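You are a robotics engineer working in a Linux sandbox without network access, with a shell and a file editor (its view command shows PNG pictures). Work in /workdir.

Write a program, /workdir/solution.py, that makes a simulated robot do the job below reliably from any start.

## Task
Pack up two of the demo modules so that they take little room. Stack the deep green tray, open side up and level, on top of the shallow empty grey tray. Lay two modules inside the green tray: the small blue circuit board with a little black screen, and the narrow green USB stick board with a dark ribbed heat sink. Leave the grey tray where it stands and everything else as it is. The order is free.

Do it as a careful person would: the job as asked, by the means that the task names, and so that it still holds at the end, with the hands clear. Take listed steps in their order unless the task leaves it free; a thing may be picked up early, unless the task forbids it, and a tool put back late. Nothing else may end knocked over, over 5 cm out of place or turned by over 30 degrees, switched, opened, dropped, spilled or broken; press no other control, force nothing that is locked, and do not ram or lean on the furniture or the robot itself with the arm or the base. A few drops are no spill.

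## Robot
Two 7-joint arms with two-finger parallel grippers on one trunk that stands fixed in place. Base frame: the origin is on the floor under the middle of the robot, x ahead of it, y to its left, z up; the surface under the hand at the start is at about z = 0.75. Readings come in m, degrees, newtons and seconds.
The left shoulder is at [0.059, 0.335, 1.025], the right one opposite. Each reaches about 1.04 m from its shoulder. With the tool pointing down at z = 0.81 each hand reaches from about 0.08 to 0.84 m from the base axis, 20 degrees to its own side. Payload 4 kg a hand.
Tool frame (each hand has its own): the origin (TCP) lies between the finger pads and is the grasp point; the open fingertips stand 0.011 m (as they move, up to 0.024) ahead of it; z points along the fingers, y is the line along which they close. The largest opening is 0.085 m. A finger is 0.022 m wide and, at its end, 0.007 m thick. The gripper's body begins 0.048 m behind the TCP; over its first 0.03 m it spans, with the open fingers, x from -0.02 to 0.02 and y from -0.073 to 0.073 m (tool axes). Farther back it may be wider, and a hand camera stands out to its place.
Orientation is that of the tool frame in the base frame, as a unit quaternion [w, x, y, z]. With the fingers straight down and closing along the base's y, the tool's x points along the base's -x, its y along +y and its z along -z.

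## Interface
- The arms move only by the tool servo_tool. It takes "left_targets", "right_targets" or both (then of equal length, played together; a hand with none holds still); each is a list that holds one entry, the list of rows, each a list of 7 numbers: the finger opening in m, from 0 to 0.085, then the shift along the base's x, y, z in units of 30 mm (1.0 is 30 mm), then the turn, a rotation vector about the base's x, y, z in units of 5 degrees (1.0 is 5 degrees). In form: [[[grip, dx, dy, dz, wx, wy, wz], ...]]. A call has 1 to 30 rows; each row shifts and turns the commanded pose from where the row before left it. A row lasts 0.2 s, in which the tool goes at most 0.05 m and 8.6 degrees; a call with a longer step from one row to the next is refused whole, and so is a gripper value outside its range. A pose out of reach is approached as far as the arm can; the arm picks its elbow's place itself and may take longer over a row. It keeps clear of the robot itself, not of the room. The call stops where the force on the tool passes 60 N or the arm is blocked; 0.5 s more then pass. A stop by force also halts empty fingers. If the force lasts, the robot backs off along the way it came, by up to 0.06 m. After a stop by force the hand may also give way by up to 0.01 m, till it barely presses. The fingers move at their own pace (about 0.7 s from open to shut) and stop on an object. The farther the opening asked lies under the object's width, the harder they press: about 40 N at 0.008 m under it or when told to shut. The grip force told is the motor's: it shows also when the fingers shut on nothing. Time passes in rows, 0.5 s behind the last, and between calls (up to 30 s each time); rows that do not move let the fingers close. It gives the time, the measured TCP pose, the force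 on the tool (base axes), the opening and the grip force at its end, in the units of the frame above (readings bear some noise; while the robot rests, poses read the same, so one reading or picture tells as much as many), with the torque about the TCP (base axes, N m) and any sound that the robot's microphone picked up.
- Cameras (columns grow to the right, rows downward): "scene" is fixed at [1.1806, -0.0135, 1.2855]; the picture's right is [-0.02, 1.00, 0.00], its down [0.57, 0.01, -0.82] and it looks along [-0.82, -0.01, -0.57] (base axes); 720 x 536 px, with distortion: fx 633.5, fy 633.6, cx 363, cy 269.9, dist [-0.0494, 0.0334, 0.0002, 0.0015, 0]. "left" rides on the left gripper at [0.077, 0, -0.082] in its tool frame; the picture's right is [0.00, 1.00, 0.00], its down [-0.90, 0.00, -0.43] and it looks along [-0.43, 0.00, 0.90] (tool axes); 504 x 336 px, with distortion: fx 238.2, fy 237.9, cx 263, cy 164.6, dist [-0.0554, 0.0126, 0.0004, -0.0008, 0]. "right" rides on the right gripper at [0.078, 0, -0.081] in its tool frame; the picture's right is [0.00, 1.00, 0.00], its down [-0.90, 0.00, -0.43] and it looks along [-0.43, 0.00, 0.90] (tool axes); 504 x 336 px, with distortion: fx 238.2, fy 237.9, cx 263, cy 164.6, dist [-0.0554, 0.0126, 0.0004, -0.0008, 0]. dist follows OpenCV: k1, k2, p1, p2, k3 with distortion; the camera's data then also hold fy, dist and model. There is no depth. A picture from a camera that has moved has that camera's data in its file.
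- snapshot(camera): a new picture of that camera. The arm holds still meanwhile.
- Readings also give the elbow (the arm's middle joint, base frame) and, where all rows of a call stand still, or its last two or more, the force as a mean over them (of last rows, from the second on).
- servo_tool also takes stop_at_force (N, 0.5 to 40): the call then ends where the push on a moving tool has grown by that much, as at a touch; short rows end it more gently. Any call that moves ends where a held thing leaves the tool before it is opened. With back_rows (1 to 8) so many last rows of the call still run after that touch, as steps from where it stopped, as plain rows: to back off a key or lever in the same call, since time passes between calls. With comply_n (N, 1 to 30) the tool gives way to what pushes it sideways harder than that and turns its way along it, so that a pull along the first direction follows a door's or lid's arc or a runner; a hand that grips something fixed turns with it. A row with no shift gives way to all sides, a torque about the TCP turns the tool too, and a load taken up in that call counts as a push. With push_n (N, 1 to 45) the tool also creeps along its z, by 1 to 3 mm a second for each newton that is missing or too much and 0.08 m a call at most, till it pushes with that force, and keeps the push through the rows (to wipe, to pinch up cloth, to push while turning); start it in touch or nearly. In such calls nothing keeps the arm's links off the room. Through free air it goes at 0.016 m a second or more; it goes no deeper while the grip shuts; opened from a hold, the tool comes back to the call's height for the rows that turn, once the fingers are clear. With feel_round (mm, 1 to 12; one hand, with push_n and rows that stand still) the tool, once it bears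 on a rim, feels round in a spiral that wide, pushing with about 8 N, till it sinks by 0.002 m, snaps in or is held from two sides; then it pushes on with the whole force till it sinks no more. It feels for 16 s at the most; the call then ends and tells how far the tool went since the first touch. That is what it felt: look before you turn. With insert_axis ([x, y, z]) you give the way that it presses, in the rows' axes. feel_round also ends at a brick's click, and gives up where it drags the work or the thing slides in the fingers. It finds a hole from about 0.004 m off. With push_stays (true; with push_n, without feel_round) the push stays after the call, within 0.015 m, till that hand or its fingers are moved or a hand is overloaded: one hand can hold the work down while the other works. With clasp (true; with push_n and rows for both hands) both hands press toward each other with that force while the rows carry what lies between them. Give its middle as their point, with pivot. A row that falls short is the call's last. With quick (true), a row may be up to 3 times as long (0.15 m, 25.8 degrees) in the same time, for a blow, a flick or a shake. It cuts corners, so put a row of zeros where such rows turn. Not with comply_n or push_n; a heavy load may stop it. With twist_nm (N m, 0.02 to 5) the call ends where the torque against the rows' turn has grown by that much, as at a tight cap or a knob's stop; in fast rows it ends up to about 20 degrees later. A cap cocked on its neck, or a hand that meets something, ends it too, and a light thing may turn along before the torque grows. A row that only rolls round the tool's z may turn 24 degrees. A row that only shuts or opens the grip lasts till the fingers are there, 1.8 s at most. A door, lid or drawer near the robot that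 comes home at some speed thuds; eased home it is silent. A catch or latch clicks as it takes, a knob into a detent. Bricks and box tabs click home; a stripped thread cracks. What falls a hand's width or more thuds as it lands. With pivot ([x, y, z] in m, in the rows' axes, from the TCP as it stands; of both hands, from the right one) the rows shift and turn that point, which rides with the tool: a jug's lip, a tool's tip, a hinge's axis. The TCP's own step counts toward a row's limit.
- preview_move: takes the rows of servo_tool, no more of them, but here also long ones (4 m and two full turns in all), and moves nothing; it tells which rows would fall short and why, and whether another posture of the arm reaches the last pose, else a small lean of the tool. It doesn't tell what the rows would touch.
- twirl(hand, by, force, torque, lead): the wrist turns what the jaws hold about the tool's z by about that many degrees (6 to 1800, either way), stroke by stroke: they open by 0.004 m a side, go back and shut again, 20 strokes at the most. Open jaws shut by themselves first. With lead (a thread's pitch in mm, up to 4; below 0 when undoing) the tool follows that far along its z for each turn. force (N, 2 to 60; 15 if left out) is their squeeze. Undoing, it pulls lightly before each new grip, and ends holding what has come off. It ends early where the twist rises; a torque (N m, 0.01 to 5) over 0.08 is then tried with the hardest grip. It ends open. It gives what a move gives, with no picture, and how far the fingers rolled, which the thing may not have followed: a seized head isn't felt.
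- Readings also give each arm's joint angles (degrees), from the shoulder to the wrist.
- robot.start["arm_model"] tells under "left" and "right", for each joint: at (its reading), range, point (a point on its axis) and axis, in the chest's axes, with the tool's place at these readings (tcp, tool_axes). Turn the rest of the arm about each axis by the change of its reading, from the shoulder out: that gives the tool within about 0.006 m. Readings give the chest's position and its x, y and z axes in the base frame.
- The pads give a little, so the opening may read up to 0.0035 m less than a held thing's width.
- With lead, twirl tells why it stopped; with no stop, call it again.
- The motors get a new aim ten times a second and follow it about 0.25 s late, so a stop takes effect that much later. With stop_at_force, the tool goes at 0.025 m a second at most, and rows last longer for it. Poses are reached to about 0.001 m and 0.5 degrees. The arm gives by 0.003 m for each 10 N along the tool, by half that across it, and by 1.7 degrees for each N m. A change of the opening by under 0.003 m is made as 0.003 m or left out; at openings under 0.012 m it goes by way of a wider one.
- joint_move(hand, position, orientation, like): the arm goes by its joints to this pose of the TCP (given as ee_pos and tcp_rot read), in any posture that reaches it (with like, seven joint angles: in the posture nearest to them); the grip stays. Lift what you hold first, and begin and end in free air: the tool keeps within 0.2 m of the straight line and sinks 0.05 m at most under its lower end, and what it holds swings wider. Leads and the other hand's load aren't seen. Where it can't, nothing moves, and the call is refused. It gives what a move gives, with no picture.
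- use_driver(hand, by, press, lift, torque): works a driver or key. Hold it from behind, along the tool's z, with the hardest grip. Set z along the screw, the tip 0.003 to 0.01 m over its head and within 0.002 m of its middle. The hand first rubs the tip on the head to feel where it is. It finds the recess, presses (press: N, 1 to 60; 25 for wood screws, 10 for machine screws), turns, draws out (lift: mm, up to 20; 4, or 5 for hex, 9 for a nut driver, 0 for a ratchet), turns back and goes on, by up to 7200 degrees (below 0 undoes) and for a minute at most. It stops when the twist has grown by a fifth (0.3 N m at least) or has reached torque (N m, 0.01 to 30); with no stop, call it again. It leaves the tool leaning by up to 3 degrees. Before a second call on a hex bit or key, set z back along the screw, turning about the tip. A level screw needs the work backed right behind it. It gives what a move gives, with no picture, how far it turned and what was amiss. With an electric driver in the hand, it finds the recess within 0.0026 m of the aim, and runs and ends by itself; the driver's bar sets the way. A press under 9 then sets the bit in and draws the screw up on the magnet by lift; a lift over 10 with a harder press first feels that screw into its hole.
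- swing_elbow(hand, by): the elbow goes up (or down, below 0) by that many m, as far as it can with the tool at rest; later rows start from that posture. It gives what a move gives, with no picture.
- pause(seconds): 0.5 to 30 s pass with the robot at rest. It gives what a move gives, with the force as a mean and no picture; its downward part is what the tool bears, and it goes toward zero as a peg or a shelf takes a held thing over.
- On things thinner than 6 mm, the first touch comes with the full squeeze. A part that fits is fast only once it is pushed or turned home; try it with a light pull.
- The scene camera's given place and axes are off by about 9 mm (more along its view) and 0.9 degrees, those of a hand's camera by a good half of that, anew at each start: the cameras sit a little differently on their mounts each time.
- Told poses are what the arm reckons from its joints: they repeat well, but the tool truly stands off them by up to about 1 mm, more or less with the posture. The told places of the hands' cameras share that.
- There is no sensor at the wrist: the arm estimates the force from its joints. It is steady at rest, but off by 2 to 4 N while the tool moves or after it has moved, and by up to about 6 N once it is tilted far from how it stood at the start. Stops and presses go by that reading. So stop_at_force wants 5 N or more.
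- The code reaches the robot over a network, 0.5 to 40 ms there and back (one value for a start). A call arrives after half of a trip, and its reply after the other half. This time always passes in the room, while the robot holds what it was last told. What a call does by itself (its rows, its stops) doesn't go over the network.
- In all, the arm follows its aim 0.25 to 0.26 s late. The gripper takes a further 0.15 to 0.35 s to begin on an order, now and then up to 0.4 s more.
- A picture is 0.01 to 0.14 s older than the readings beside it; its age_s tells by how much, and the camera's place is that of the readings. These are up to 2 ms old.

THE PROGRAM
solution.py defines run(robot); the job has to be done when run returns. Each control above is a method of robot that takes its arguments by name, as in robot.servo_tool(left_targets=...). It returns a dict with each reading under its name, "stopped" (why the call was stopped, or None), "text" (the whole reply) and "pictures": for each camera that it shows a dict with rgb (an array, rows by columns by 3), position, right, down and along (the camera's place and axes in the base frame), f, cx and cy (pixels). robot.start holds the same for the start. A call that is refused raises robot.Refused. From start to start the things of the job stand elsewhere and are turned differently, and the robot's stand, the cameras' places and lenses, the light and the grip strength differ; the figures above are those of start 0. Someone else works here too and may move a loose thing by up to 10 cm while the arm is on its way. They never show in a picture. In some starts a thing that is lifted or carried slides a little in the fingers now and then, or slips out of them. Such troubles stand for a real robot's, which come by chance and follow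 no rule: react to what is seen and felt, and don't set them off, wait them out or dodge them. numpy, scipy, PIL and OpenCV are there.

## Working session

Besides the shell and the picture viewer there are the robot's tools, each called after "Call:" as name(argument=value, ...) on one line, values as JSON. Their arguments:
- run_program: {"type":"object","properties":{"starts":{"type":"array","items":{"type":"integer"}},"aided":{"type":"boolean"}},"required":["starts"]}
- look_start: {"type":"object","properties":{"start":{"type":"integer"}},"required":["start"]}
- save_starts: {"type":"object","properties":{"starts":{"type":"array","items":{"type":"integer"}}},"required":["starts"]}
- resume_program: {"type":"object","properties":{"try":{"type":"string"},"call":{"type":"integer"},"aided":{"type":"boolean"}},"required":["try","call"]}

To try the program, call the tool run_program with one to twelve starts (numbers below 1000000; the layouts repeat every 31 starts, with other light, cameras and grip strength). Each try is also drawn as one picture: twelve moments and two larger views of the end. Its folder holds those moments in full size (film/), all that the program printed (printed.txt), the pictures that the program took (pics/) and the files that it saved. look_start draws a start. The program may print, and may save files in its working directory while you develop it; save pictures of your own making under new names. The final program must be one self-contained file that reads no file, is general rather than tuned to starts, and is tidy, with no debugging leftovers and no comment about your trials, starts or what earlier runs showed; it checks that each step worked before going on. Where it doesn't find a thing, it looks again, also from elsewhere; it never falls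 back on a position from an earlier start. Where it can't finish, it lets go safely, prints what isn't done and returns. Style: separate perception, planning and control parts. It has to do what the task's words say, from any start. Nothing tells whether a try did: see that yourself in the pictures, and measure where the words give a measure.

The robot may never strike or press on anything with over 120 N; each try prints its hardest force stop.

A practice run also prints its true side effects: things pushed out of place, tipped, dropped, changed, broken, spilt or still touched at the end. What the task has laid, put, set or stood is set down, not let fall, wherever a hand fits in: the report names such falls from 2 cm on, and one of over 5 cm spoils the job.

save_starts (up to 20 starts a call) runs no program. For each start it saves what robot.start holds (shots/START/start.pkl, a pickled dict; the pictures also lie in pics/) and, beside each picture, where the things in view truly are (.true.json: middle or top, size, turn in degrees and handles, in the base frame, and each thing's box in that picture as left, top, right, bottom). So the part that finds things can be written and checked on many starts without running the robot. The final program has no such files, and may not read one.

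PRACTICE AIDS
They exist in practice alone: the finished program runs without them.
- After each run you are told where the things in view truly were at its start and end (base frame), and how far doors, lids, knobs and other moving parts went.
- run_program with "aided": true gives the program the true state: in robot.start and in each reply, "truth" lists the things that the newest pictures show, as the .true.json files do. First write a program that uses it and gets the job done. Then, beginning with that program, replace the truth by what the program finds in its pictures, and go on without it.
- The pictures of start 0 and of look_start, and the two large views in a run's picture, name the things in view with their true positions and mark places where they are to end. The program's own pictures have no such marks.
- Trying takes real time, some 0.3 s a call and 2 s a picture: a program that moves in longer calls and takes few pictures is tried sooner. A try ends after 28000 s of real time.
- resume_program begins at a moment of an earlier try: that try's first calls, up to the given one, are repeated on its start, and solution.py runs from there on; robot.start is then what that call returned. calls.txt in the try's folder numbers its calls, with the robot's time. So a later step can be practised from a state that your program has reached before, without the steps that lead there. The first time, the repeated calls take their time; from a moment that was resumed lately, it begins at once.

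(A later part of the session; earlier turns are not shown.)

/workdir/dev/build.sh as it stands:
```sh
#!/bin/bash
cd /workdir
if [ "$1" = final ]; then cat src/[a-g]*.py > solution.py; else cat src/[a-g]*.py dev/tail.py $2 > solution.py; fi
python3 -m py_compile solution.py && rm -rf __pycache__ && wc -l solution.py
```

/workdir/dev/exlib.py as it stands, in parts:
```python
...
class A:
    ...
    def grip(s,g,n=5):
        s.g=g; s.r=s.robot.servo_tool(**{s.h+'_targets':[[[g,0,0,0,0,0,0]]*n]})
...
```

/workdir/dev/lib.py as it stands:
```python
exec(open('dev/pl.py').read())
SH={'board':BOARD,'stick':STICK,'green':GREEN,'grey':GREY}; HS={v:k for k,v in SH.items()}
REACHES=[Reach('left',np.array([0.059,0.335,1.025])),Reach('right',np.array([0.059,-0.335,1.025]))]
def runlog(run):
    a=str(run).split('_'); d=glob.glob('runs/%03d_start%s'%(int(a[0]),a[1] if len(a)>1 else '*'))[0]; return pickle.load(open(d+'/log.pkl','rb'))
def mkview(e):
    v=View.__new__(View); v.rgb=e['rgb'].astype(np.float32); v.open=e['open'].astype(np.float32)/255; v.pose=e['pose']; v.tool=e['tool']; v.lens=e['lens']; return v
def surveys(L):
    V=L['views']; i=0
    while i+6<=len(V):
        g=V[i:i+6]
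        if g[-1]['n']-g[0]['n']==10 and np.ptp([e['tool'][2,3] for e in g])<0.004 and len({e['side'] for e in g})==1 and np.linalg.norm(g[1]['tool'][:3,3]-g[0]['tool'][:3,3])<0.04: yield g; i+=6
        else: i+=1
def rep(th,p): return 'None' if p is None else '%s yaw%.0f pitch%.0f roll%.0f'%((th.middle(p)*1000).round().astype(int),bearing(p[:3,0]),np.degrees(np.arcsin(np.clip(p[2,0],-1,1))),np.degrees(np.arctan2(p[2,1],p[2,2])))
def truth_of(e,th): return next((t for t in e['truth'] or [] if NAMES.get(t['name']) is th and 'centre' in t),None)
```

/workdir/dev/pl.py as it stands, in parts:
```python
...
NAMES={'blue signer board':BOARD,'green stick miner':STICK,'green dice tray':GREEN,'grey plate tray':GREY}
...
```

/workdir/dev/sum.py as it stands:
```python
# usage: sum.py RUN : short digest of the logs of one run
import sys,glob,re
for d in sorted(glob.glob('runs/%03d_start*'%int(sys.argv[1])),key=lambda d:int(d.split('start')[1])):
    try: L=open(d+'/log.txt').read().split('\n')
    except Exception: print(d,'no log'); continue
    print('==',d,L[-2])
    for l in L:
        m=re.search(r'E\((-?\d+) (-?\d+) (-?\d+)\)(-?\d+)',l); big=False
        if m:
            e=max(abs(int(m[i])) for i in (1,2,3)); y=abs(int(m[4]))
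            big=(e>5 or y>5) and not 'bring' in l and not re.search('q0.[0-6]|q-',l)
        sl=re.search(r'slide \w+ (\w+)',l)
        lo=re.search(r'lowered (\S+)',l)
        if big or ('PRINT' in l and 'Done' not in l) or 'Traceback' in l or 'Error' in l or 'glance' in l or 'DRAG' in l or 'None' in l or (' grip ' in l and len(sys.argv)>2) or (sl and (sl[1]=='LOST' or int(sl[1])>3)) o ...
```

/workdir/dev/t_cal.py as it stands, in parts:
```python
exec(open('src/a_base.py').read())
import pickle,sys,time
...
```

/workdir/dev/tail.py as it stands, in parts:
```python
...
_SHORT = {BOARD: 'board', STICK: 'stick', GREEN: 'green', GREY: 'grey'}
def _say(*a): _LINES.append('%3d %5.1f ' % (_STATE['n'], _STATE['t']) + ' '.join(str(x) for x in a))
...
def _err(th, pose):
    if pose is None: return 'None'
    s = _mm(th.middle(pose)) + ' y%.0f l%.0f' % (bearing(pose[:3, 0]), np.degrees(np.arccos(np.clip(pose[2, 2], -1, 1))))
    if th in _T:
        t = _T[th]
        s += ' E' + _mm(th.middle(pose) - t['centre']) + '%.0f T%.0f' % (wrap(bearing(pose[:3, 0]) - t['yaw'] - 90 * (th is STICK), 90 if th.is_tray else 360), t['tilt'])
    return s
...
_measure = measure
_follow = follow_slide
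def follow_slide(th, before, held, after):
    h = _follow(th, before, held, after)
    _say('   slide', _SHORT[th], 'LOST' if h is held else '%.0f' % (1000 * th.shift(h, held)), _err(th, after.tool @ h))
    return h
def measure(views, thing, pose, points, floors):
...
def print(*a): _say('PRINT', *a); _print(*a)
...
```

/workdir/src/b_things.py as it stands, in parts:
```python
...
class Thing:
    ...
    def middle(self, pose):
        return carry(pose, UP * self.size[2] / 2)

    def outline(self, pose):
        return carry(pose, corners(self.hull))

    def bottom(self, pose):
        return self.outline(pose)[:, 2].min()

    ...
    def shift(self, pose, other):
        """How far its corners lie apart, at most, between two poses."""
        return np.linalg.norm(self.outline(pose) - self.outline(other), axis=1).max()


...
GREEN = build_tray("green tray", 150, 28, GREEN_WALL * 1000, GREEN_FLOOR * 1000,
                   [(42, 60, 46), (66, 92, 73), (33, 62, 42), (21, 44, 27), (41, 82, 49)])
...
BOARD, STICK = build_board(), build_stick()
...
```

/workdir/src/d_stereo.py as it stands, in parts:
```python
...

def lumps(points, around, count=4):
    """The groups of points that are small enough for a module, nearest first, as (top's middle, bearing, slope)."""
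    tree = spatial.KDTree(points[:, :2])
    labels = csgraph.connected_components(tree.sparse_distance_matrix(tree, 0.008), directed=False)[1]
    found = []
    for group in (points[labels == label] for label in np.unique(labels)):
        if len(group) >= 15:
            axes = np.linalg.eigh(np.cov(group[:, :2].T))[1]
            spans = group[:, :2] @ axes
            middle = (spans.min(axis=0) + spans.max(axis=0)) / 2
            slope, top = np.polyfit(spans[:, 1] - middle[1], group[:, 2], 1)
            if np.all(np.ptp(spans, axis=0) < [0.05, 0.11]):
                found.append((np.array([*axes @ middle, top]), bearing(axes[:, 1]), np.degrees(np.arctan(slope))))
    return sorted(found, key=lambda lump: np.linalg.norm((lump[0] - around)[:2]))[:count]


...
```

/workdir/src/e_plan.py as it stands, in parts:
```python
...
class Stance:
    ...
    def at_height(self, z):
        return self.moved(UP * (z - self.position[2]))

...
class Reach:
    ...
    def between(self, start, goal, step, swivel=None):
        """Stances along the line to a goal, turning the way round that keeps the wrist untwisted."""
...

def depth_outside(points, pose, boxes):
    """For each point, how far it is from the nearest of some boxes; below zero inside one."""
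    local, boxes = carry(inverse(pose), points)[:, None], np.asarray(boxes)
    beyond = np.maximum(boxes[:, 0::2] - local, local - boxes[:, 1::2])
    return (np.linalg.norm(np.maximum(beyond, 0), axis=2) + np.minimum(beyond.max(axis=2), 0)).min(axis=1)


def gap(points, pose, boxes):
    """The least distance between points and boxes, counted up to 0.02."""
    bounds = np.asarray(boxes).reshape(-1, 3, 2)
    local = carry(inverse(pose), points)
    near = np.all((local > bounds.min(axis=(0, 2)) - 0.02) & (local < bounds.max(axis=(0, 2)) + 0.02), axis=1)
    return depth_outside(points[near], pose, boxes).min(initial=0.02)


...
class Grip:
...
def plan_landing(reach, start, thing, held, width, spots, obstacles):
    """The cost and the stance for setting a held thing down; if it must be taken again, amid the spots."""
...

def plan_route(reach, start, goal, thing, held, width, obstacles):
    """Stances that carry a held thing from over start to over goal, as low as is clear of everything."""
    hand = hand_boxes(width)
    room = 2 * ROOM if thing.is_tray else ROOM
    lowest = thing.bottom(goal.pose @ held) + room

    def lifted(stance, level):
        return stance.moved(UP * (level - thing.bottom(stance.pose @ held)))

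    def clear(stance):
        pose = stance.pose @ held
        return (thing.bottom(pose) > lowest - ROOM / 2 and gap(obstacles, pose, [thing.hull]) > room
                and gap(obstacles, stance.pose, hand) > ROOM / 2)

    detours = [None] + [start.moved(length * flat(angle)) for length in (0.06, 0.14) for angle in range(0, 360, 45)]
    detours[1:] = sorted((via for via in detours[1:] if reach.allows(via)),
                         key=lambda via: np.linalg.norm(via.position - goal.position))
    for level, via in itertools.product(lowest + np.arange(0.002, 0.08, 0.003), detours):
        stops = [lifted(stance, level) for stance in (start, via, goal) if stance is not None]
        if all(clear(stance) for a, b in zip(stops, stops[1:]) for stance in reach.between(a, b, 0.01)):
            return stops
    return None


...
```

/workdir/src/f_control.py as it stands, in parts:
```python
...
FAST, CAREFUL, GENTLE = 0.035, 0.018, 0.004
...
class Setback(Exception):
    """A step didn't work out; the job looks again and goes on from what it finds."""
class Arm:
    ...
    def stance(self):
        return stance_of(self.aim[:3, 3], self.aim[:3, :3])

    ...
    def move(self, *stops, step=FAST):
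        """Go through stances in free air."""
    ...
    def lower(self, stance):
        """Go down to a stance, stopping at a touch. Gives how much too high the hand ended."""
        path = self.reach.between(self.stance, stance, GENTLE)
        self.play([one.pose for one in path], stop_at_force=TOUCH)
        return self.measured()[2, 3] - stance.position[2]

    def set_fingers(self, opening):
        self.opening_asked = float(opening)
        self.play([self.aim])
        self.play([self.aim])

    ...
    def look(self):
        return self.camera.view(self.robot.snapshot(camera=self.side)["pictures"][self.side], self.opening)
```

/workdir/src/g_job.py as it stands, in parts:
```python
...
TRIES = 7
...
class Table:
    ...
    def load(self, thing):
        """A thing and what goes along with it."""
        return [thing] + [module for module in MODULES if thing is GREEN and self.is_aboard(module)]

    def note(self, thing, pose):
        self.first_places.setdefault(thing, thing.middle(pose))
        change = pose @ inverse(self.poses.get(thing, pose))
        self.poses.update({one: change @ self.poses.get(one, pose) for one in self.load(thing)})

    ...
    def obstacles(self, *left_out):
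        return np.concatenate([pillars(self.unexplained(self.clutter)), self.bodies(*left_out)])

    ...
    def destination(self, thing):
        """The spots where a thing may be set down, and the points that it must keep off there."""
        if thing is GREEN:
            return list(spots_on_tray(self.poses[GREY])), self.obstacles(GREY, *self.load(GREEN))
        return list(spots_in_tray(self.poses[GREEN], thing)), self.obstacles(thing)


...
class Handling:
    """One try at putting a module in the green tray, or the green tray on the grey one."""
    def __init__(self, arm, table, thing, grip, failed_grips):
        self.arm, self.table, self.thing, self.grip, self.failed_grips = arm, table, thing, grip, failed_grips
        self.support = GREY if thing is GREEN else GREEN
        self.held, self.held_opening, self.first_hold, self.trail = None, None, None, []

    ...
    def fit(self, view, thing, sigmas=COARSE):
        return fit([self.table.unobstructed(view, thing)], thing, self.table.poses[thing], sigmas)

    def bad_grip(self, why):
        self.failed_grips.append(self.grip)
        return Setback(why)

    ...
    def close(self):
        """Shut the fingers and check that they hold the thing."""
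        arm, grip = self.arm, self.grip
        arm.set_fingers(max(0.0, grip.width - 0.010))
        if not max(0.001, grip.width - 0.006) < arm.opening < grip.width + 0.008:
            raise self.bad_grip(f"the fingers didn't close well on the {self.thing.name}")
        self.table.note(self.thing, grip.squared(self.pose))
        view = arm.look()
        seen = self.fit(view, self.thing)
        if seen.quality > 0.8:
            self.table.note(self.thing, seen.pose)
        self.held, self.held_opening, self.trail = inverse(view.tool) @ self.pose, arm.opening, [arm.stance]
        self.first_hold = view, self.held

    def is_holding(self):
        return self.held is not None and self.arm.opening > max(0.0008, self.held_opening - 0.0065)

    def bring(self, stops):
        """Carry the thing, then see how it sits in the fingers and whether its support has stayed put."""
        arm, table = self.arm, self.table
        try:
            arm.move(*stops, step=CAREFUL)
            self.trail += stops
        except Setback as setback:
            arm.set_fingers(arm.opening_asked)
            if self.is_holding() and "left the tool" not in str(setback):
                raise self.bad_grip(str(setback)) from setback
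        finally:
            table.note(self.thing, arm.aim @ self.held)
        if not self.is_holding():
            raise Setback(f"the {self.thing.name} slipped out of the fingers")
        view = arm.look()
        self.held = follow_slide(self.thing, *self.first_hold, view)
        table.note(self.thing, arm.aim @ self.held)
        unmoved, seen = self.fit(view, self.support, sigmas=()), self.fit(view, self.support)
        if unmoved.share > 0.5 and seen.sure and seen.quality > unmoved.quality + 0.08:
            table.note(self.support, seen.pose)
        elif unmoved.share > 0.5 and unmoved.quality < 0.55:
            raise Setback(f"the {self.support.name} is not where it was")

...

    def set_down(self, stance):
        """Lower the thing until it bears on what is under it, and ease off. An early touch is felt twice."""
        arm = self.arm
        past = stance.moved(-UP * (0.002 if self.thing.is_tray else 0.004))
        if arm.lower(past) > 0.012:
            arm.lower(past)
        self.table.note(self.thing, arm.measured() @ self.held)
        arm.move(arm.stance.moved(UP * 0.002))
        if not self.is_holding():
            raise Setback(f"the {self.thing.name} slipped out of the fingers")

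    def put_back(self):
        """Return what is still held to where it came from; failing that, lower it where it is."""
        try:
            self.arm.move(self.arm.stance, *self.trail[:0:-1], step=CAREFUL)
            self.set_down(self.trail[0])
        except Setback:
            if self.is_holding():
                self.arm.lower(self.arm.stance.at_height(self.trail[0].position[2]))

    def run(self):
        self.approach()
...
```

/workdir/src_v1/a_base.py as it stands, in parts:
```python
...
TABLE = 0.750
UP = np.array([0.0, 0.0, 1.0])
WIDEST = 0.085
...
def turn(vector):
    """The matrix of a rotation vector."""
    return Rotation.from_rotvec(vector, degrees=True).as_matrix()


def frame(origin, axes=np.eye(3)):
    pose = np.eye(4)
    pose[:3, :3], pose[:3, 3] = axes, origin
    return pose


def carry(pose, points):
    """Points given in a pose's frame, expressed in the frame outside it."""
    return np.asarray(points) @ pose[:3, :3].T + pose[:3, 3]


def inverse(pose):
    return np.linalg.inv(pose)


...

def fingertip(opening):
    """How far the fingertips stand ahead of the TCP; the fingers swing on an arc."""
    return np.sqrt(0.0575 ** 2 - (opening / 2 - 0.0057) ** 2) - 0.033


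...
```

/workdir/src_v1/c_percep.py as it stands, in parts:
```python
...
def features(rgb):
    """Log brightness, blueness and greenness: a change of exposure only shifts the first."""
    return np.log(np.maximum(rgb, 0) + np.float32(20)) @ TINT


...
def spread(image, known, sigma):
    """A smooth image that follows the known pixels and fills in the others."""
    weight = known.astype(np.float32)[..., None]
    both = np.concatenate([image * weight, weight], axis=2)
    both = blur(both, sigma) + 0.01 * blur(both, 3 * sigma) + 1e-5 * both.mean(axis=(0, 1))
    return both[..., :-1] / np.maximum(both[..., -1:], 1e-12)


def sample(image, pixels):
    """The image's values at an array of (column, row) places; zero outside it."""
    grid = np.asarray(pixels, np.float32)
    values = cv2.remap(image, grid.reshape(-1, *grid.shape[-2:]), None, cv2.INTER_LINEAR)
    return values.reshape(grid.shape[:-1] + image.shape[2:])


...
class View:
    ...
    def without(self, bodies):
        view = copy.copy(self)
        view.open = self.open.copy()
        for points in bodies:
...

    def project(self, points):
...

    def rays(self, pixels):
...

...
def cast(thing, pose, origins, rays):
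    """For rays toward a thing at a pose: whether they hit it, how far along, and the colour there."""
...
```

```bash
cd /workdir && rm -rf src_v2 && cp -r src src_v2 && python3 - <<'EOF'
import re
def sub(path, old, new):
    s=open(path).read(); assert s.count(old)==1,(path,old[:50],s.count(old)); open(path,'w').write(s.replace(old,new))
s=open('src/d_stereo.py').read()
a=s.index('def follow_slide'); b=s.index('def lumps')
new='''def texture(view):
    """Local contrast and tint, which change little with the light, and which pixels show the room."""
    shown = view.open > 0.99
    smooth = spread(features(view.rgb), shown, 1.2)
    detail = smooth[..., :1] - spread(smooth[..., :1], shown, 4)
    contrast = detail / np.sqrt(spread(detail ** 2, shown, 4) + 0.0025)
    return np.dstack([contrast / 6, smooth[..., 1:], view.open])


def slides(amounts):
    """The moves that flat pads allow, for rows of two shifts (mm) and a turn about the line on which they close."""
    moves = np.tile(np.eye(4), (len(amounts), 1, 1))
    moves[:, [0, 2], 3], moves[:, :3, :3] = amounts[:, :2] / 1000, turn(amounts[:, 2:] * [0, 1, 0])
    return moves


def find_slide(thing, held, before, after):
    """How a thing has moved in the fingers between two views, or None; held is its first pose in the tool frame."""
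    pose, eye = before.tool @ held, before.pose[:3, 3]
    covered = cv2.erode(before.open - before.without([thing.outline(pose)]).open, np.ones((3, 3)))
    pixels = np.random.default_rng(0).permutation(np.argwhere(covered > 0.99))[:900, ::-1]
    hit, depth, _ = cast(thing, pose, eye, before.rays(pixels))
    if hit.sum() < 100:
        return None
    points = carry(inverse(before.tool), eye + before.rays(pixels[hit]) * depth[hit, None])
    pattern, image = sample(texture(before), pixels[None, hit])[..., :3], texture(after)

    def misfit(amounts):
        """It grows as the pattern fails to match, is hidden, has gone far or has left the pads."""
        amounts = np.atleast_2d(amounts)
        moves = slides(amounts)
        moved = points @ moves[:, :3, :3].transpose(0, 2, 1) + moves[:, None, :3, 3]
        seen, shown = np.split(sample(image, after.project(carry(after.tool, moved))), [3], axis=2)
        both, one, other = (np.sum(shown * a * b, axis=(1, 2))
                            for a, b in itertools.combinations_with_replacement((seen, pattern), 2))
        off_pads = depth_outside((inverse(moves) @ [0, 0, 0.012, 1])[:, :3], held, [thing.hull]) - 0.012
        return (-one / np.sqrt(both * other + 1e-6) - 0.3 * shown.mean(axis=(1, 2))
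                + 0.03 * np.linalg.norm(amounts / [20, 10, 30], axis=1) + 50 * np.maximum(off_pads, 0))

    grid = np.array(list(itertools.product(range(-21, 22, 3), range(-6, 22, 3), range(-48, 49, 6))), float)
    best = min((optimize.minimize(lambda amounts: misfit(amounts)[0], start, method="Nelder-Mead",
                                  options={"initial_simplex": start + 2 * np.eye(4, 3), "xatol": 0.2})
                for start in grid[np.argsort(misfit(grid))[:4]]), key=lambda result: result.fun)
    return slides(best.x[None])[0] if best.fun < misfit(np.zeros(3))[0] - 0.04 else None


'''
new=new.replace('''        both, one, other = (np.sum(shown * a * b, axis=(1, 2))
                            for a, b in itertools.combinations_with_replacement((seen, pattern), 2))
''','''        match, new, old = (np.sum(shown * one, axis=(1, 2)) for one in (seen * pattern, seen ** 2, pattern ** 2))
''').replace("-one / np.sqrt(both * other + 1e-6)","-match / np.sqrt(new * old + 1e-6)")
open('src/d_stereo.py','w').write(s[:a]+new+s[b:])

# depth_outside belongs to geometry
s=open('src/e_plan.py').read()
a=s.index('def depth_outside'); b=s.index('def gap(')
block=s[a:b]; open('src/e_plan.py','w').write(s[:a]+s[b:])
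sub('src/a_base.py','def fingertip(opening):',block+'def fingertip(opening):')

sub('src/e_plan.py','''def plan_route(reach, start, goal, thing, held, width, obstacles):
    """Stances that carry a held thing from over start to over goal, as low as is clear of everything."""
''','''def lifted(stance, thing, held, level):
    """The stance over this one that has the held thing's lowest corner at a level."""
    return stance.moved(UP * (level - thing.bottom(stance.pose @ held)))


def plan_route(reach, start, goal, thing, held, width, obstacles):
    """Stops, a short leg apart, that carry a held thing from over start to over goal as low as is clear of all."""
''')
sub('src/e_plan.py','''    def lifted(stance, level):
        return stance.moved(UP * (level - thing.bottom(stance.pose @ held)))

''','')
sub('src/e_plan.py','''        stops = [lifted(stance, level) for stance in (start, via, goal) if stance is not None]
        if all(clear(stance) for a, b in zip(stops, stops[1:]) for stance in reach.between(a, b, 0.01)):
            return stops
''','''        bends = [lifted(stance, thing, held, level) for stance in (start, via, goal) if stance is not None]
        stretches = [reach.between(a, b, 0.01) for a, b in zip(bends, bends[1:])]
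        if all(clear(stance) for stretch in stretches for stance in stretch):
            return bends[:1] + [stop for stretch in stretches for stop in reversed(stretch[::-5])]
''')

s=open('src/g_job.py').read()
a=s.index('    def bring(self, stops):'); b=s.index('    def set_down(self')
new='''    def bring(self, stop):
        """Carry the thing to a stop. Tells whether it still sits in the fingers as it did."""
        arm, thing = self.arm, self.thing
        try:
            arm.move(stop, step=CAREFUL)
        except Setback as setback:
            arm.set_fingers(arm.opening_asked)
            if self.is_holding() and "left the tool" not in str(setback):
                raise self.bad_grip(str(setback)) from setback
        finally:
            self.table.note(thing, arm.aim @ self.held)
        if not self.is_holding():
            raise Setback(f"the {thing.name} slipped out of the fingers")
        self.trail.append((arm.stance, thing.bottom(self.pose)))
        view = arm.look()
        slide = find_slide(thing, self.held, self.held_view, view)
        if slide is not None:
            self.held, self.held_view = slide @ self.held, view
            self.table.note(thing, arm.aim @ self.held)
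        return slide is None and arm.stance.is_at(stop)

    def is_support_in_place(self):
        view = self.arm.look()
        unmoved, seen = self.fit(view, self.support, sigmas=()), self.fit(view, self.support)
        if unmoved.share > 0.5 and seen.sure and seen.quality > unmoved.quality + 0.08:
            self.table.note(self.support, seen.pose)
            return False
        if unmoved.share > 0.5 and unmoved.quality < 0.55:
            raise Setback(f"the {self.support.name} is not where it was")
        return True

    def deliver(self):
        """Lift the thing, carry it over its spot and set it down there; plan anew if a look shows a change."""
        arm, table, thing = self.arm, self.table, self.thing
        for _ in range(TRIES):
            hold = thing, self.held, self.grip.width
            landing = plan_landing(arm.reach, arm.stance, *hold, *table.destination(thing))[1]
            route = landing and plan_route(arm.reach, arm.stance, landing, *hold, table.obstacles(*table.load(thing)))
            if not route:
                break
            if all(self.bring(stop) for stop in route) and self.is_support_in_place():
                return self.set_down(landing)
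        raise self.bad_grip(f"there is no clear way for the {thing.name}")

'''
new=new.replace("return slide is None and arm.stance.is_at(stop)","return slide is None and np.linalg.norm(arm.stance.position - stop.position) < 0.001")
open('src/g_job.py','w').write(s[:a]+new+s[b:])
sub('src/g_job.py','''        self.held, self.held_opening, self.trail = inverse(view.tool) @ self.pose, arm.opening, [arm.stance]
        self.first_hold = view, self.held
''','''        self.held, self.held_view, self.held_opening = inverse(view.tool) @ self.pose, view, arm.opening
        self.trail = [(arm.stance, self.thing.bottom(self.pose))]
''')
sub('src/g_job.py','self.held, self.held_opening, self.first_hold, self.trail = None, None, None, []','self.held, self.held_view, self.held_opening, self.trail = None, None, None, []')
sub('src/g_job.py','''        try:
            self.arm.move(self.arm.stance, *self.trail[:0:-1], step=CAREFUL)
            self.set_down(self.trail[0])
        except Setback:
            if self.is_holding():
                self.arm.lower(self.arm.stance.at_height(self.trail[0].position[2]))
''','''        home, *way = (lifted(stance, self.thing, self.held, level) for stance, level in self.trail)
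        try:
            self.arm.move(self.arm.stance, *reversed(way), step=CAREFUL)
            self.set_down(home)
        except Setback:
            if self.is_holding():
                self.arm.lower(self.arm.stance.at_height(home.position[2]))
''')
sub('dev/tail.py','''_follow = follow_slide
def follow_slide(th, before, held, after):
    h = _follow(th, before, held, after)
    _say('   slide', _SHORT[th], 'LOST' if h is held else '%.0f' % (1000 * th.shift(h, held)), _err(th, after.tool @ h))
    return h''','''_follow = find_slide
def find_slide(th, held, before, after):
    s = _follow(th, held, before, after); h = held if s is None else s @ held
    _say('   slide', _SHORT[th], '%.0f' % (1000 * th.shift(h, held)), _err(th, after.tool @ h))
    return s''')
EOF
cat > dev/new_slide.py <<'EOF'
def follow_slide(th,before,held,after):
    s=find_slide(th,held,before,after); return held if s is None else s@held
EOF
export OMP_NUM_THREADS=1; (python3 dev/t_track.py PAIR | tail -4) > /tmp/a.txt & python3 dev/t_track.py slide | cut -c1-130; wait; cat /tmp/a.txt
```

```text
017_start4 380 green true [0. 0. 0.] got [-0.  6.  2.] err 8 bottom -4 (0) {} 831) y58 l4 E(-2 1 -10)-2 T2
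020_start24 119 stick true [ 0.  0. -0.] got [-8.  8. 22.] err 31 bottom -30 (0) {} 796) y84 l1 E(-1 -6 20)0 T67
board 86 median [0. 0. 0. 0.] 90% [0. 0. 0. 0.] max [0. 0. 0. 0.]
stick 70 median [0. 0. 0. 0.] 90% [0. 0. 0. 0.] max [31.3 30.1  0.   0. ]
green 70 median [0. 0. 0. 0.] 90% [0. 0. 0. 0.] max [7.7 3.5 0.  0. ]
0.38 s each
board 28 median [ 7.3  1.9 21.6 19.6] 90% [10.6  7.8 30.9 26.7] max [18.2  8.3 32.5 29.1]
stick 28 median [ 6.5  3.6 22.6 19.4] 90% [24.4 18.8 36.4 30.2] max [30.  26.5 41.9 37.4]
green 28 median [ 3.7  0.9 19.9 19.5] 90% [ 5.4  2.5 24.7 24.2] max [ 6.4  3.1 27.2 26.7]
0.39 s each
```

```bash
cd /workdir && cat > dev/x_drop.py <<'EOF'

_rng = np.random.default_rng(int(time.time()))
_left = {BOARD: 2, STICK: 1, GREEN: 1}
_bring = Handling.bring
def _bring2(h, stop):
    if len(h.trail) == 1:
        h.edge = (_rng.uniform(0.06, 0.09) if h.thing is not GREEN else _rng.uniform(0.03, 0.12))
    elif _left[h.thing] > 0:
        goal = h.table.poses[h.support]
        path = [h.arm.stance] + h.arm.reach.between(h.arm.stance, stop, 0.004)
        inside = [np.abs(carry(inverse(goal), h.thing.middle(one.pose @ h.held))[:2]).max() < h.edge for one in path]
        if any(inside) and not inside[0]:
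            _left[h.thing] -= 1
            h.arm.move(path[inside.index(True)].moved(UP * (0 if h.thing is GREEN else _rng.uniform(0, 0.008))), step=CAREFUL)
            h.table.note(h.thing, h.arm.aim @ h.held)
            h.arm.set_fingers(min(WIDEST, h.grip.width + 0.025)); h.held_opening = 1
            raise Setback('STAGED drop of ' + _SHORT[h.thing])
    return _bring(h, stop)
Handling.bring = _bring2
EOF
sed -i "s/and not 'bring' in l/and not 'support' in l/" dev/sum.py; dev/build.sh dev
```

```text
1759 solution.py
```

Call:
run_program(starts=[24,18,23], aided=true)

```text
start 24: the program ran to its end; ended at 399 s after 353 calls; force stops 0; side effects: none; picture: runs/022_start24/film.png
truly, at the start (base frame, m): green dice tray middle [0.591, -0.067, 0.764], turned 84.0 degrees; grey plate tray middle [0.565, -0.349, 0.756], turned 80.0 degrees; blue signer board middle [0.813, 0.106, 0.759], turned -88.0 degrees; green dice tray top [0.591, -0.067, 0.752], turned 174.0 degrees; green stick miner middle [0.669, 0.208, 0.758], turned 0.0 degrees; round power plug middle [0.859, -0.235, 0.755], turned 90.0 degrees; black touchscreen wallet middle [0.866, -0.137, 0.756], turned -169.0 degrees
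truly, at the end (base frame, m): green dice tray middle [0.568, -0.351, 0.776], turned 80.0 degrees; grey plate tray middle [0.565, -0.349, 0.756], turned 80.0 degrees; blue signer board middle [0.598, -0.339, 0.772], turned -99.0 degrees; green dice tray top [0.568, -0.351, 0.764], turned 170.0 degrees; green stick miner middle [0.55, -0.323, 0.772], turned 170.0 degrees; spray bottle middle [0.56, -0.775, 0.885], turned -90.0 degrees
truly, parts that move: cased miner fan turns from 0 (shut) to 360 (open) degrees: 0 at the start, 0 to 0 on the way, 0 at the end; touchscreen wallet side button slides from 0 (shut) to 0 (open) mm: -0 at the start, -0 to -0 on the way, -0 at the end; signer select button slides from 0 (shut) to 0 (open) mm: -0 at the start, -0 to -0 on the way, -0 at the end; cased miner reset button slides from 0 (shut) to 1 (open) mm: -0 at the start, -0 to -0 on the way, -0 at the end; cased miner page button slides from 0 (shut) to 1 (open) mm: -0 at the start, -0 to -0 on the way, -0 at the end; signer b key slides from 0 (shut) to 0 (open) mm: -0 at the start, -0 to -0 on the way, -0 at the end; signer c key slides from 0 (shut) to 0 (open) mm: -0 at the start, -0 to -0 on the way, -0 at the end; signer a key slides from 0 (shut) to 0 (open) mm: -0 at the start, -0 to -0 on the way, -0 at the end
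Setback: the blue board slipped out of the fingers.
Setback: the USB stick board slipped out of the fingers.
Setback: the USB stick board is not where it was.
Setback: the green tray slipped out of the fingers.
Done: both modules lie in the green tray, which stands on the grey tray.

start 18: the program ran to its end; ended at 196 s after 179 calls; force stops 0; side effects: none; picture: runs/022_start18/film.png
truly, at the start (base frame, m): green dice tray middle [0.59, 0.017, 0.764], turned -33.0 degrees; grey plate tray middle [0.616, -0.215, 0.756], turned 55.0 degrees; blue signer board middle [0.816, 0.054, 0.759], turned 131.0 degrees; green dice tray top [0.59, 0.017, 0.752], turned 57.0 degrees; green stick miner middle [0.619, 0.258, 0.758], turned 0.0 degrees; laminated guide board middle [0.807, 0.38, 0.752], turned 180.0 degrees; round power plug middle [0.81, -0.185, 0.755], turned 90.0 degrees; black touchscreen wallet middle [0.816, -0.087, 0.756], turned -169.0 degrees; steel punching block middle [0.83, 0.57, 0.761], turned 180.0 degrees; orange opening pick middle [0.827, -0.054, 0.751], turned 176.0 degrees; white charging plug middle [0.811, -0.385, 0.754], turned 90.0 degrees; grey node computer middle [0.937, 0.393, 0.772], turned 178.0 degrees
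truly, at the end (base frame, m): green dice tray middle [0.617, -0.219, 0.776], turned -36.0 degrees; grey plate tray middle [0.616, -0.215, 0.756], turned 55.0 degrees; blue signer board middle [0.65, -0.209, 0.772], turned 142.0 degrees; green dice tray top [0.617, -0.219, 0.764], turned 54.0 degrees; green stick miner middle [0.592, -0.234, 0.772], turned 54.0 degrees; spray bottle middle [0.51, -0.725, 0.885], turned -90.0 degrees; grey signer memory card middle [0.672, -0.227, 0.768], turned 52.0 degrees
truly, parts that move: centre punch tip slides from 0 (shut) to 12 (open) mm: -0 at the start, -0 to -0 on the way, -0 at the end; cased miner fan turns from 0 (shut) to 360 (open) degrees: 0 at the start, 0 to 0 on the way, 0 at the end; signer select button slides from 0 (shut) to 0 (open) mm: -0 at the start, -0 to -0 on the way, -0 at the end; touchscreen wallet side button slides from 0 (shut) to 0 (open) mm: -0 at the start, -0 to -0 on the way, -0 at the end; wallet on key slides from 0 (shut) to 1 (open) mm: -0 at the start, -0 to -0 on the way, -0 at the end; cased miner reset button slides from 0 (shut) to 1 (open) mm: -0 at the start, -0 to -0 on the way, -0 at the end; cased miner page button slides from 0 (shut) to 1 (open) mm: -0 at the start, -0 to -0 on the way, -0 at the end; signer b key slides from 0 (shut) to 0 (open) mm: -0 at the start, -0 to -0 on the way, -0 at the end
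Done: both modules lie in the green tray, which stands on the grey tray.

start 23: the program ran to its end; ended at 289 s after 272 calls; force stops 0; side effects: none; picture: runs/022_start23/film.png
truly, at the start (base frame, m): green dice tray middle [0.58, -0.009, 0.764], turned -44.0 degrees; grey plate tray middle [0.609, -0.404, 0.756], turned -9.0 degrees; blue signer board middle [0.767, 0.095, 0.759], turned 127.0 degrees; green dice tray top [0.58, -0.009, 0.752], turned 46.0 degrees; green stick miner middle [0.619, 0.208, 0.758], turned 0.0 degrees; laminated guide board middle [0.807, 0.33, 0.752], turned 180.0 degrees; round power plug middle [0.809, -0.235, 0.755], turned 90.0 degrees; black touchscreen wallet middle [0.816, -0.137, 0.756], turned -169.0 degrees; white charging plug middle [0.811, -0.435, 0.754], turned 90.0 degrees
truly, at the end (base frame, m): green dice tray middle [0.612, -0.404, 0.776], turned -9.0 degrees; grey plate tray middle [0.609, -0.404, 0.756], turned -9.0 degrees; blue signer board middle [0.589, -0.424, 0.772], turned 171.0 degrees; green dice tray top [0.612, -0.404, 0.764], turned 81.0 degrees; green stick miner middle [0.633, -0.379, 0.772], turned 80.0 degrees; grey signer memory card middle [0.617, -0.429, 0.768], turned 81.0 degrees; spray bottle middle [0.51, -0.775, 0.885], turned -90.0 degrees
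truly, parts that move: wallet down key slides from 0 (shut) to 1 (open) mm: -0 at the start, -0 to -0 on the way, -0 at the end; cased miner fan turns from 0 (shut) to 360 (open) degrees: 0 at the start, 0 to 0 on the way, 0 at the end; wallet on key slides from 0 (shut) to 1 (open) mm: -0 at the start, -0 to -0 on the way, -0 at the end; touchscreen wallet side button slides from 0 (shut) to 0 (open) mm: -0 at the start, -0 to -0 on the way, -0 at the end; wallet ok key slides from 0 (shut) to 1 (open) mm: -0 at the start, -0 to -0 on the way, -0 at the end; centre punch tip slides from 0 (shut) to 12 (open) mm: -0 at the start, -0 to -0 on the way, -0 at the end; signer select button slides from 0 (shut) to 0 (open) mm: -0 at the start, -0 to -0 on the way, -0 at the end; cased miner reset button slides from 0 (shut) to 1 (open) mm: -0 at the start, -0 to -0 on the way, -0 at the end
Setback: the blue board slipped out of the fingers.
Setback: the blue board slipped out of the fingers.
Done: both modules lie in the green tray, which stands on the grey tray.
```

```bash
cd /workdir && python3 dev/sum.py 22; grep -n -E "slide|fit close|route|grip|lowered|PRINT|reply|fingers" runs/022_start24/log.txt | cut -c1-170
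```

```text
== runs/022_start18 179 196.3 END pics 77
== runs/022_start23 272 288.8 END pics 114
 48  67.4 PRINT Setback: the blue board slipped out of the fingers.
 93 111.1 PRINT Setback: the blue board slipped out of the fingers.
== runs/022_start24 353 398.9 END pics 148
 58  76.1 PRINT Setback: the blue board slipped out of the fingers.
 72  90.3    measure 1 board q0.88 s0.97 (629 -26 760) y-94 l0 E(-0 -3 -13)2 T25
154 185.7 PRINT Setback: the USB stick board slipped out of the fingers.
166 194.0    fit <genexpr> stick q0.70 s0.62 d12 (527 -89 807) y-95 l90 E(-164 -284 49)-6 T90
178 211.8    fit <genexpr> stick q0.82 s0.86 d7 (691 195 760) y92 l178 E(-0 -0 2)-179 T90
178 211.8    fit <genexpr> stick q0.82 s0.86 d22 (691 195 760) y92 l178 E(0 -0 2)-179 T90
178 211.8    fit <genexpr> stick q0.82 s0.86 d22 (691 195 760) y92 l178 E(-0 -0 2)-179 T90
178 211.8    measure 6 stick q0.79 s0.87 (691 195 759) y92 l180 E(0 0 1)-179 T90
178 211.8    measure 6 stick q0.79 s0.88 (691 195 759) y92 l180 E(0 0 1)-179 T90
178 211.8    measure 6 stick q0.79 s0.88 (691 195 759) y92 l180 E(0 0 1)-179 T90
181 223.5 PRINT Setback: the USB stick board is not where it was.
196 238.5    measure 1 stick q0.85 s0.87 (691 195 759) y92 l180 E(0 -0 1)-179 T90
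206 244.6    measure 6 stick q0.81 s0.87 (691 195 759) y92 l180 E(0 0 1)-179 T90
206 244.6    fit <genexpr> stick q0.85 s0.87 d4 (691 195 761) y93 l177 E(0 0 3)-178 T90
206 244.6    fit <genexpr> stick q0.85 s0.87 d21 (692 195 761) y93 l177 E(1 -0 3)-178 T90
206 244.6    fit <genexpr> stick q0.85 s0.88 d21 (691 195 761) y92 l177 E(0 -0 3)-179 T90
206 244.6    measure 6 stick q0.81 s0.87 (691 195 759) y92 l180 E(0 0 1)-179 T90
206 244.6    measure 6 stick q0.81 s0.87 (691 195 759) y92 l180 E(0 0 1)-179 T90
206 244.6    measure 6 stick q0.81 s0.87 (691 195 759) y92 l180 E(0 0 1)-179 T90
219 264.2    slide stick 0 (689 194 796) y92 l180 E(-1 -1 -0)-180 T90
221 265.7    slide stick 0 (677 168 796) y91 l180 E(-0 -1 -0)-180 T90
223 267.4    slide stick 0 (654 123 795) y90 l180 E(-0 -1 0)-179 T90
225 269.2    slide stick 0 (632 79 796) y89 l180 E(-0 -1 -0)-179 T90
227 271.0    slide stick 0 (610 35 796) y87 l180 E(-0 -0 -0)-180 T90
229 272.7    slide stick 0 (588 -10 796) y86 l180 E(-0 -1 -0)-179 T90
231 274.4    slide stick 0 (566 -54 795) y84 l180 E(-0 -0 -1)-180 T90
249 290.1    measure 6 stick q0.93 s0.88 (567 -54 761) y85 l180 E(1 -0 1)-179 T90
283 329.9 PRINT Setback: the green tray slipped out of the fingers.
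295 338.6    measure 6 stick q0.94 s0.88 (628 -47 761) y86 l180 E(1 0 1)-179 T90
318 362.4  route 8 level 71 to (555 -423 794) h-10 t0 
352 393.5    measure 6 stick q0.94 s0.87 (551 -323 773) y81 l180 E(1 -0 1)-179 T90
10: 31  49.3  grip left (812 111 779) h-73 t30 w29 o54 sq11 gap20 
13: 38  58.8   lowered -0.8 F[2.7, -0.2, 0.8] 
15: 41  60.9   fingers 19 -> 28.7 
16: 42  60.9    fit close board q0.92 s0.87 d6 (810 107 758) y-70 l0 E(0 -0 -1)1 T1
17: 42  60.9  route 7 level 37 to (568 -41 781) h262 t30 
18: 44  62.8    slide board 0 (810 106 795) y-70 l0 E(-0 -1 -1)1 T1
19: 46  64.6    slide board 0 (777 86 795) y-74 l0 E(-0 -0 -1)1 T1
20: 48  66.3    slide board 0 (735 59 795) y-78 l0 E(1 -1 -1)1 T1
21: 50  68.1    slide board 0 (693 33 794) y-83 l0 E(-0 -0 -1)1 T1
22: 52  69.8    slide board 0 (651 7 795) y-87 l0 E(-0 -0 -1)1 T1
23: 53  71.5    reply stopped in row 4 (left hand): the held thing left the tool; the commanded pose is now the measured one ['stopped in row 4 (left hand): the held thin
24: 55  72.9   fingers 19 -> 19.1 
25: 57  74.7   fingers 40 -> 40.3 
26: 58  76.1 PRINT Setback: the blue board slipped out of the fingers.
39: 82  96.9  grip right (630 -24 797) h85 t0 w30 o41 sq1 gap7 [4s]
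42: 90 116.3   lowered -0.1 F[1.2, -1.7, -0.3] 
44: 93 119.0   fingers 20 -> 28.4 
45: 94 119.0    fit close board q0.49 s0.80 d2 (629 -19 775) y-92 l24 E(1 4 2)2 T26
46: 94 119.0  route 5 level 16 to (620 -44 781) h85 t-24 
47: 96 120.1    slide board 0 (629 -19 786) y-94 l24 E(0 4 2)0 T26
48: 98 121.4    slide board 0 (622 -26 787) y-94 l24 E(1 4 2)0 T26
49:100 123.2    slide board 0 (587 -62 787) y-94 l24 E(1 3 3)0 T26
50:102 124.8    slide board 0 (601 -57 780) y-94 l13 E(1 4 2)1 T15
51:104 126.7    slide board 0 (618 -53 774) y-95 l0 E(1 3 1)1 T2
54:106 129.2    reply stopped in row 5 (right hand): the force on the tool changed by as much as was asked; the commanded pose now lies on the row's line, as far along as
55:106 129.2   lowered 5.8 F[0.8, -1.8, 0.0] 
56:109 131.9   fingers 41 -> 40.3 
66:135 162.7  grip left (671 190 777) h271 t0 w26 o44 sq0 gap20 
69:142 172.9   lowered -0.9 F[-0.8, -0.4, 2.8] 
71:145 175.0   fingers 16 -> 24.8 
72:146 175.0    fit close stick q0.52 s0.67 d3 (668 207 759) y95 l0 E(0 -1 -0)5 T90
73:146 175.0  route 7 level 37 to (564 -67 780) h264 t0 
74:148 178.3    slide stick 0 (669 207 795) y91 l0 E(1 -1 0)1 T90
75:149 180.3    reply stopped in row 3 (left hand): the held thing left the tool; the commanded pose is now the measured one ['stopped in row 3 (left hand): the held thin
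76:151 182.5   fingers 16 -> 16.8 
77:153 184.4   fingers 37 -> 37.0 
78:154 185.7 PRINT Setback: the USB stick board slipped out of the fingers.
173:178 211.8  grip left (692 176 777) h272 t0 w26 o44 sq0 gap20 
175:181 223.5 PRINT Setback: the USB stick board is not where it was.
215:206 244.6  grip left (692 180 779) h272 t15 w26 o44 sq0 gap20 
218:213 259.4   lowered -1.0 F[0.3, 0.7, 1.2] 
220:216 261.5   fingers 16 -> 25.1 
221:217 261.5    fit close stick q0.35 s0.67 d2 (688 194 758) y92 l180 E(-2 -1 0)-180 T90
222:217 261.5  route 7 level 37 to (564 -70 781) h264 t15 
223:219 264.2    slide stick 0 (689 194 796) y92 l180 E(-1 -1 -0)-180 T90
224:221 265.7    slide stick 0 (677 168 796) y91 l180 E(-0 -1 -0)-180 T90
225:223 267.4    slide stick 0 (654 123 795) y90 l180 E(-0 -1 0)-179 T90
226:225 269.2    slide stick 0 (632 79 796) y89 l180 E(-0 -1 -0)-179 T90
227:227 271.0    slide stick 0 (610 35 796) y87 l180 E(-0 -0 -0)-180 T90
228:229 272.7    slide stick 0 (588 -10 796) y86 l180 E(-0 -1 -0)-179 T90
229:231 274.4    slide stick 0 (566 -54 795) y84 l180 E(-0 -0 -1)-180 T90
232:233 277.7    reply stopped in row 10 (left hand): the force on the tool changed by as much as was asked; the commanded pose now lies on the row's line, as far along a
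233:233 277.7   lowered 3.6 F[2.2, -2.6, 2.0] 
234:236 280.5   fingers 37 -> 37.3 
244:262 308.7  grip right (584 -141 781) h354 t0 w3 o25 sq0 gap17 
247:269 318.6   lowered -0.6 F[2.3, -0.4, 0.2] 
249:272 320.8   fingers 0 -> 2.0 
250:273 320.8    fit close green q0.97 s0.34 d3 (589 -67 764) y85 l0 E(-1 2 0)0 T0
251:273 320.8  route 9 level 32 to (553 -423 793) h-10 t0 
252:275 322.0    slide green 0 (589 -67 796) y85 l0 E(-1 2 0)0 T0
253:277 323.4    slide green 0 (599 -67 796) y85 l0 E(-1 2 0)0 T0
254:278 325.4    reply stopped in row 4 (right hand): the held thing left the tool; the commanded pose is now the measured one ['stopped in row 4 (right hand): the held t
255:280 326.8   fingers 0 -> 0.0 
256:282 328.6   fingers 22 -> 22.1 
257:283 329.9 PRINT Setback: the green tray slipped out of the fingers.
268:307 350.4  grip right (642 -145 781) h355 t0 w3 o25 sq0 gap20 
271:314 360.3   lowered -0.4 F[0.5, 0.4, -0.5] 
273:317 362.4   fingers 0 -> 2.0 
274:318 362.4    fit close green q0.96 s0.34 d3 (645 -72 764) y86 l0 E(-1 2 -0)0 T0
275:318 362.4  route 8 level 71 to (555 -423 794) h-10 t0 
276:320 365.2    slide green 0 (645 -72 835) y86 l0 E(-0 2 1)0 T1
277:322 367.0    slide green 0 (645 -119 836) y86 l0 E(-1 1 1)0 T1
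278:324 368.8    slide green 0 (646 -165 835) y86 l0 E(-0 2 0)0 T1
279:326 370.6    slide green 0 (645 -213 835) y86 l0 E(-1 1 1)0 T1
280:328 372.1    slide green 0 (636 -228 835) y86 l0 E(-1 2 0)1 T1
281:330 374.0    slide green 0 (613 -268 835) y84 l0 E(-1 2 1)0 T1
282:332 375.8    slide green 0 (590 -309 836) y82 l0 E(-0 1 1)0 T1
283:334 377.6    slide green 0 (568 -349 836) y81 l0 E(-0 1 1)1 T1
286:336 381.8   lowered 2.1 F[1.7, 0.0, 1.8] 
287:339 384.6   fingers 22 -> 22.1 
293:353 398.9 PRINT Done: both modules lie in the green tray, which stands on the grey tray.
```

```bash
cd /workdir && python3 dev/vl.py 22_24 2 1.3 c 285 322 328; grep -h "route" runs/0{19,20,21,22}_*/log.txt | grep -o "level [0-9]*" | sort -k2 -n | uniq -c | tr '\n' ';'
```

```text
      2 level 13;      1 level 16;     39 level 32;     89 level 37;      1 level 71;      2 level 77;      2 level 82;
```

View /workdir/dev/m1.png

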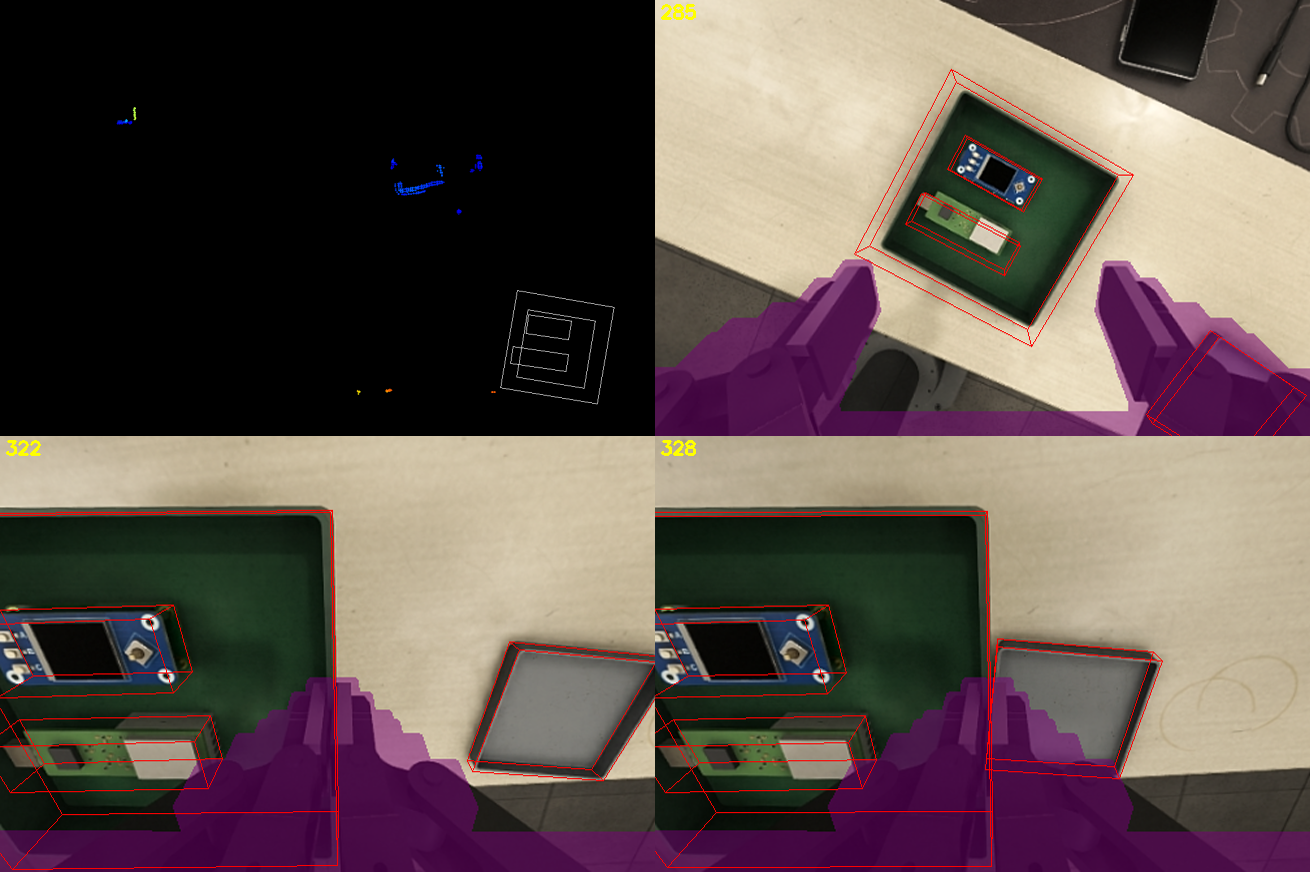

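```bash
cd /workdir && cat > dev/t_ghost.py <<'EOF'
exec(open('dev/lib.py').read())
rows=[]
for d in sorted(glob.glob('runs/019_start*')+glob.glob('runs/02*_start*')):
    L=pickle.load(open(d+'/log.pkl','rb')); P=L['clutter']
    T={}
    for e in L['views']:
        for t in e['truth'] or []:
            if 'centre' in t and t['name'] not in NAMES and 'card' not in t['name']: T[t['name']]=t
    tree=spatial.KDTree(P); lab=csgraph.connected_components(tree.sparse_distance_matrix(tree,0.012),directed=False)[1]
    for l in np.unique(lab):
        g=P[lab==l]; m=g.mean(0)
        near=min(T.values(),key=lambda t:np.linalg.norm(m[:2]-t['centre'][:2])-np.hypot(*t['size'][:2])/2)
        dist=np.linalg.norm(m[:2]-near['centre'][:2])-np.hypot(*near['size'][:2])/2
        rows.append((d[5:],len(g),m,g[:,2].max()-TABLE,near['name'],dist,near['foot_top_z'][1]-TABLE))
for r in sorted(rows,key=lambda r:r[2][0]):
    if r[3]>0.018 and (r[5]>0.01 or r[3]>r[6]+0.012): print(r[0],r[1],(r[2]*1000).round().astype(int),'h%.0f'%(1000*r[3]),r[4],'d%.0f top%.0f'%(1000*r[5],1000*r[6]))
real=[r for r in rows if r[3]>0.018 and not (r[5]>0.01 or r[3]>r[6]+0.012)]
print('real sizes',sorted(r[1] for r in real)); print({r[4] for r in real}, 'min x',min(r[2][0] for r in real))
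EOF
python3 dev/t_ghost.py
```

```text
Traceback (most recent call last):
  File "/workdir/dev/t_ghost.py", line 12, in <module>
    near=min(T.values(),key=lambda t:np.linalg.norm(m[:2]-t['centre'][:2])-np.hypot(*t['size'][:2])/2)
  File "/workdir/dev/t_ghost.py", line 12, in <lambda>
    near=min(T.values(),key=lambda t:np.linalg.norm(m[:2]-t['centre'][:2])-np.hypot(*t['size'][:2])/2)
                                                                                     ~^^^^^^^^
KeyError: 'size'
```

```bash
cd /workdir && python3 - <<'EOF'
import json
t=json.load(open('shots/24/pics/000_scene.true.json')) if __import__('os').path.exists('shots/24/pics/000_scene.true.json') else None
import glob
print(glob.glob('shots/24/*')+glob.glob('shots/24/*/*'))
t=t if isinstance(t,list) else (t.get('things') or t)
print(t[0])
for x in t: 
    if 'centre' in x: print(x['name'],x['centre'],x.get('foot_top_z'), {k:v for k,v in x.items() if 'size' in k})
EOF
```

```text
['shots/24/start.pkl', 'shots/24/pics', 'shots/24/pics/000_scene.png', 'shots/24/pics/000_left.json', 'shots/24/pics/000_left.png', 'shots/24/pics/000_scene.json', 'shots/24/pics/000_scene.true.json', 'shots/24/pics/000_right.true.json', 'shots/24/pics/000_right.png', 'shots/24/pics/000_left.true.json', 'shots/24/pics/000_right.json']
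{'name': 'green dice tray', 'centre': [0.591, -0.067, 0.764], 'size': [0.15, 0.15, 0.028], 'yaw': 84.0, 'tilt': 0, 'foot_top_z': [0.75, 0.778], 'box': [300, 285, 438, 401]}
green dice tray [0.591, -0.067, 0.764] [0.75, 0.778] {'size': [0.15, 0.15, 0.028]}
grey plate tray [0.565, -0.349, 0.756] [0.75, 0.762] {'size': [0.104, 0.104, 0.012]}
blue signer board [0.813, 0.106, 0.759] [0.751, 0.767] {'size': [0.066, 0.029, 0.016]}
green stick miner [0.669, 0.208, 0.758] [0.75, 0.767] {'size': [0.026, 0.017, 0.086]}
round power plug [0.859, -0.235, 0.755] [0.751, 0.76] {'size': [0.009, 0.009, 0.037]}
black touchscreen wallet [0.866, -0.137, 0.756] [0.751, 0.762] {'size': [0.109, 0.069, 0.011]}
```

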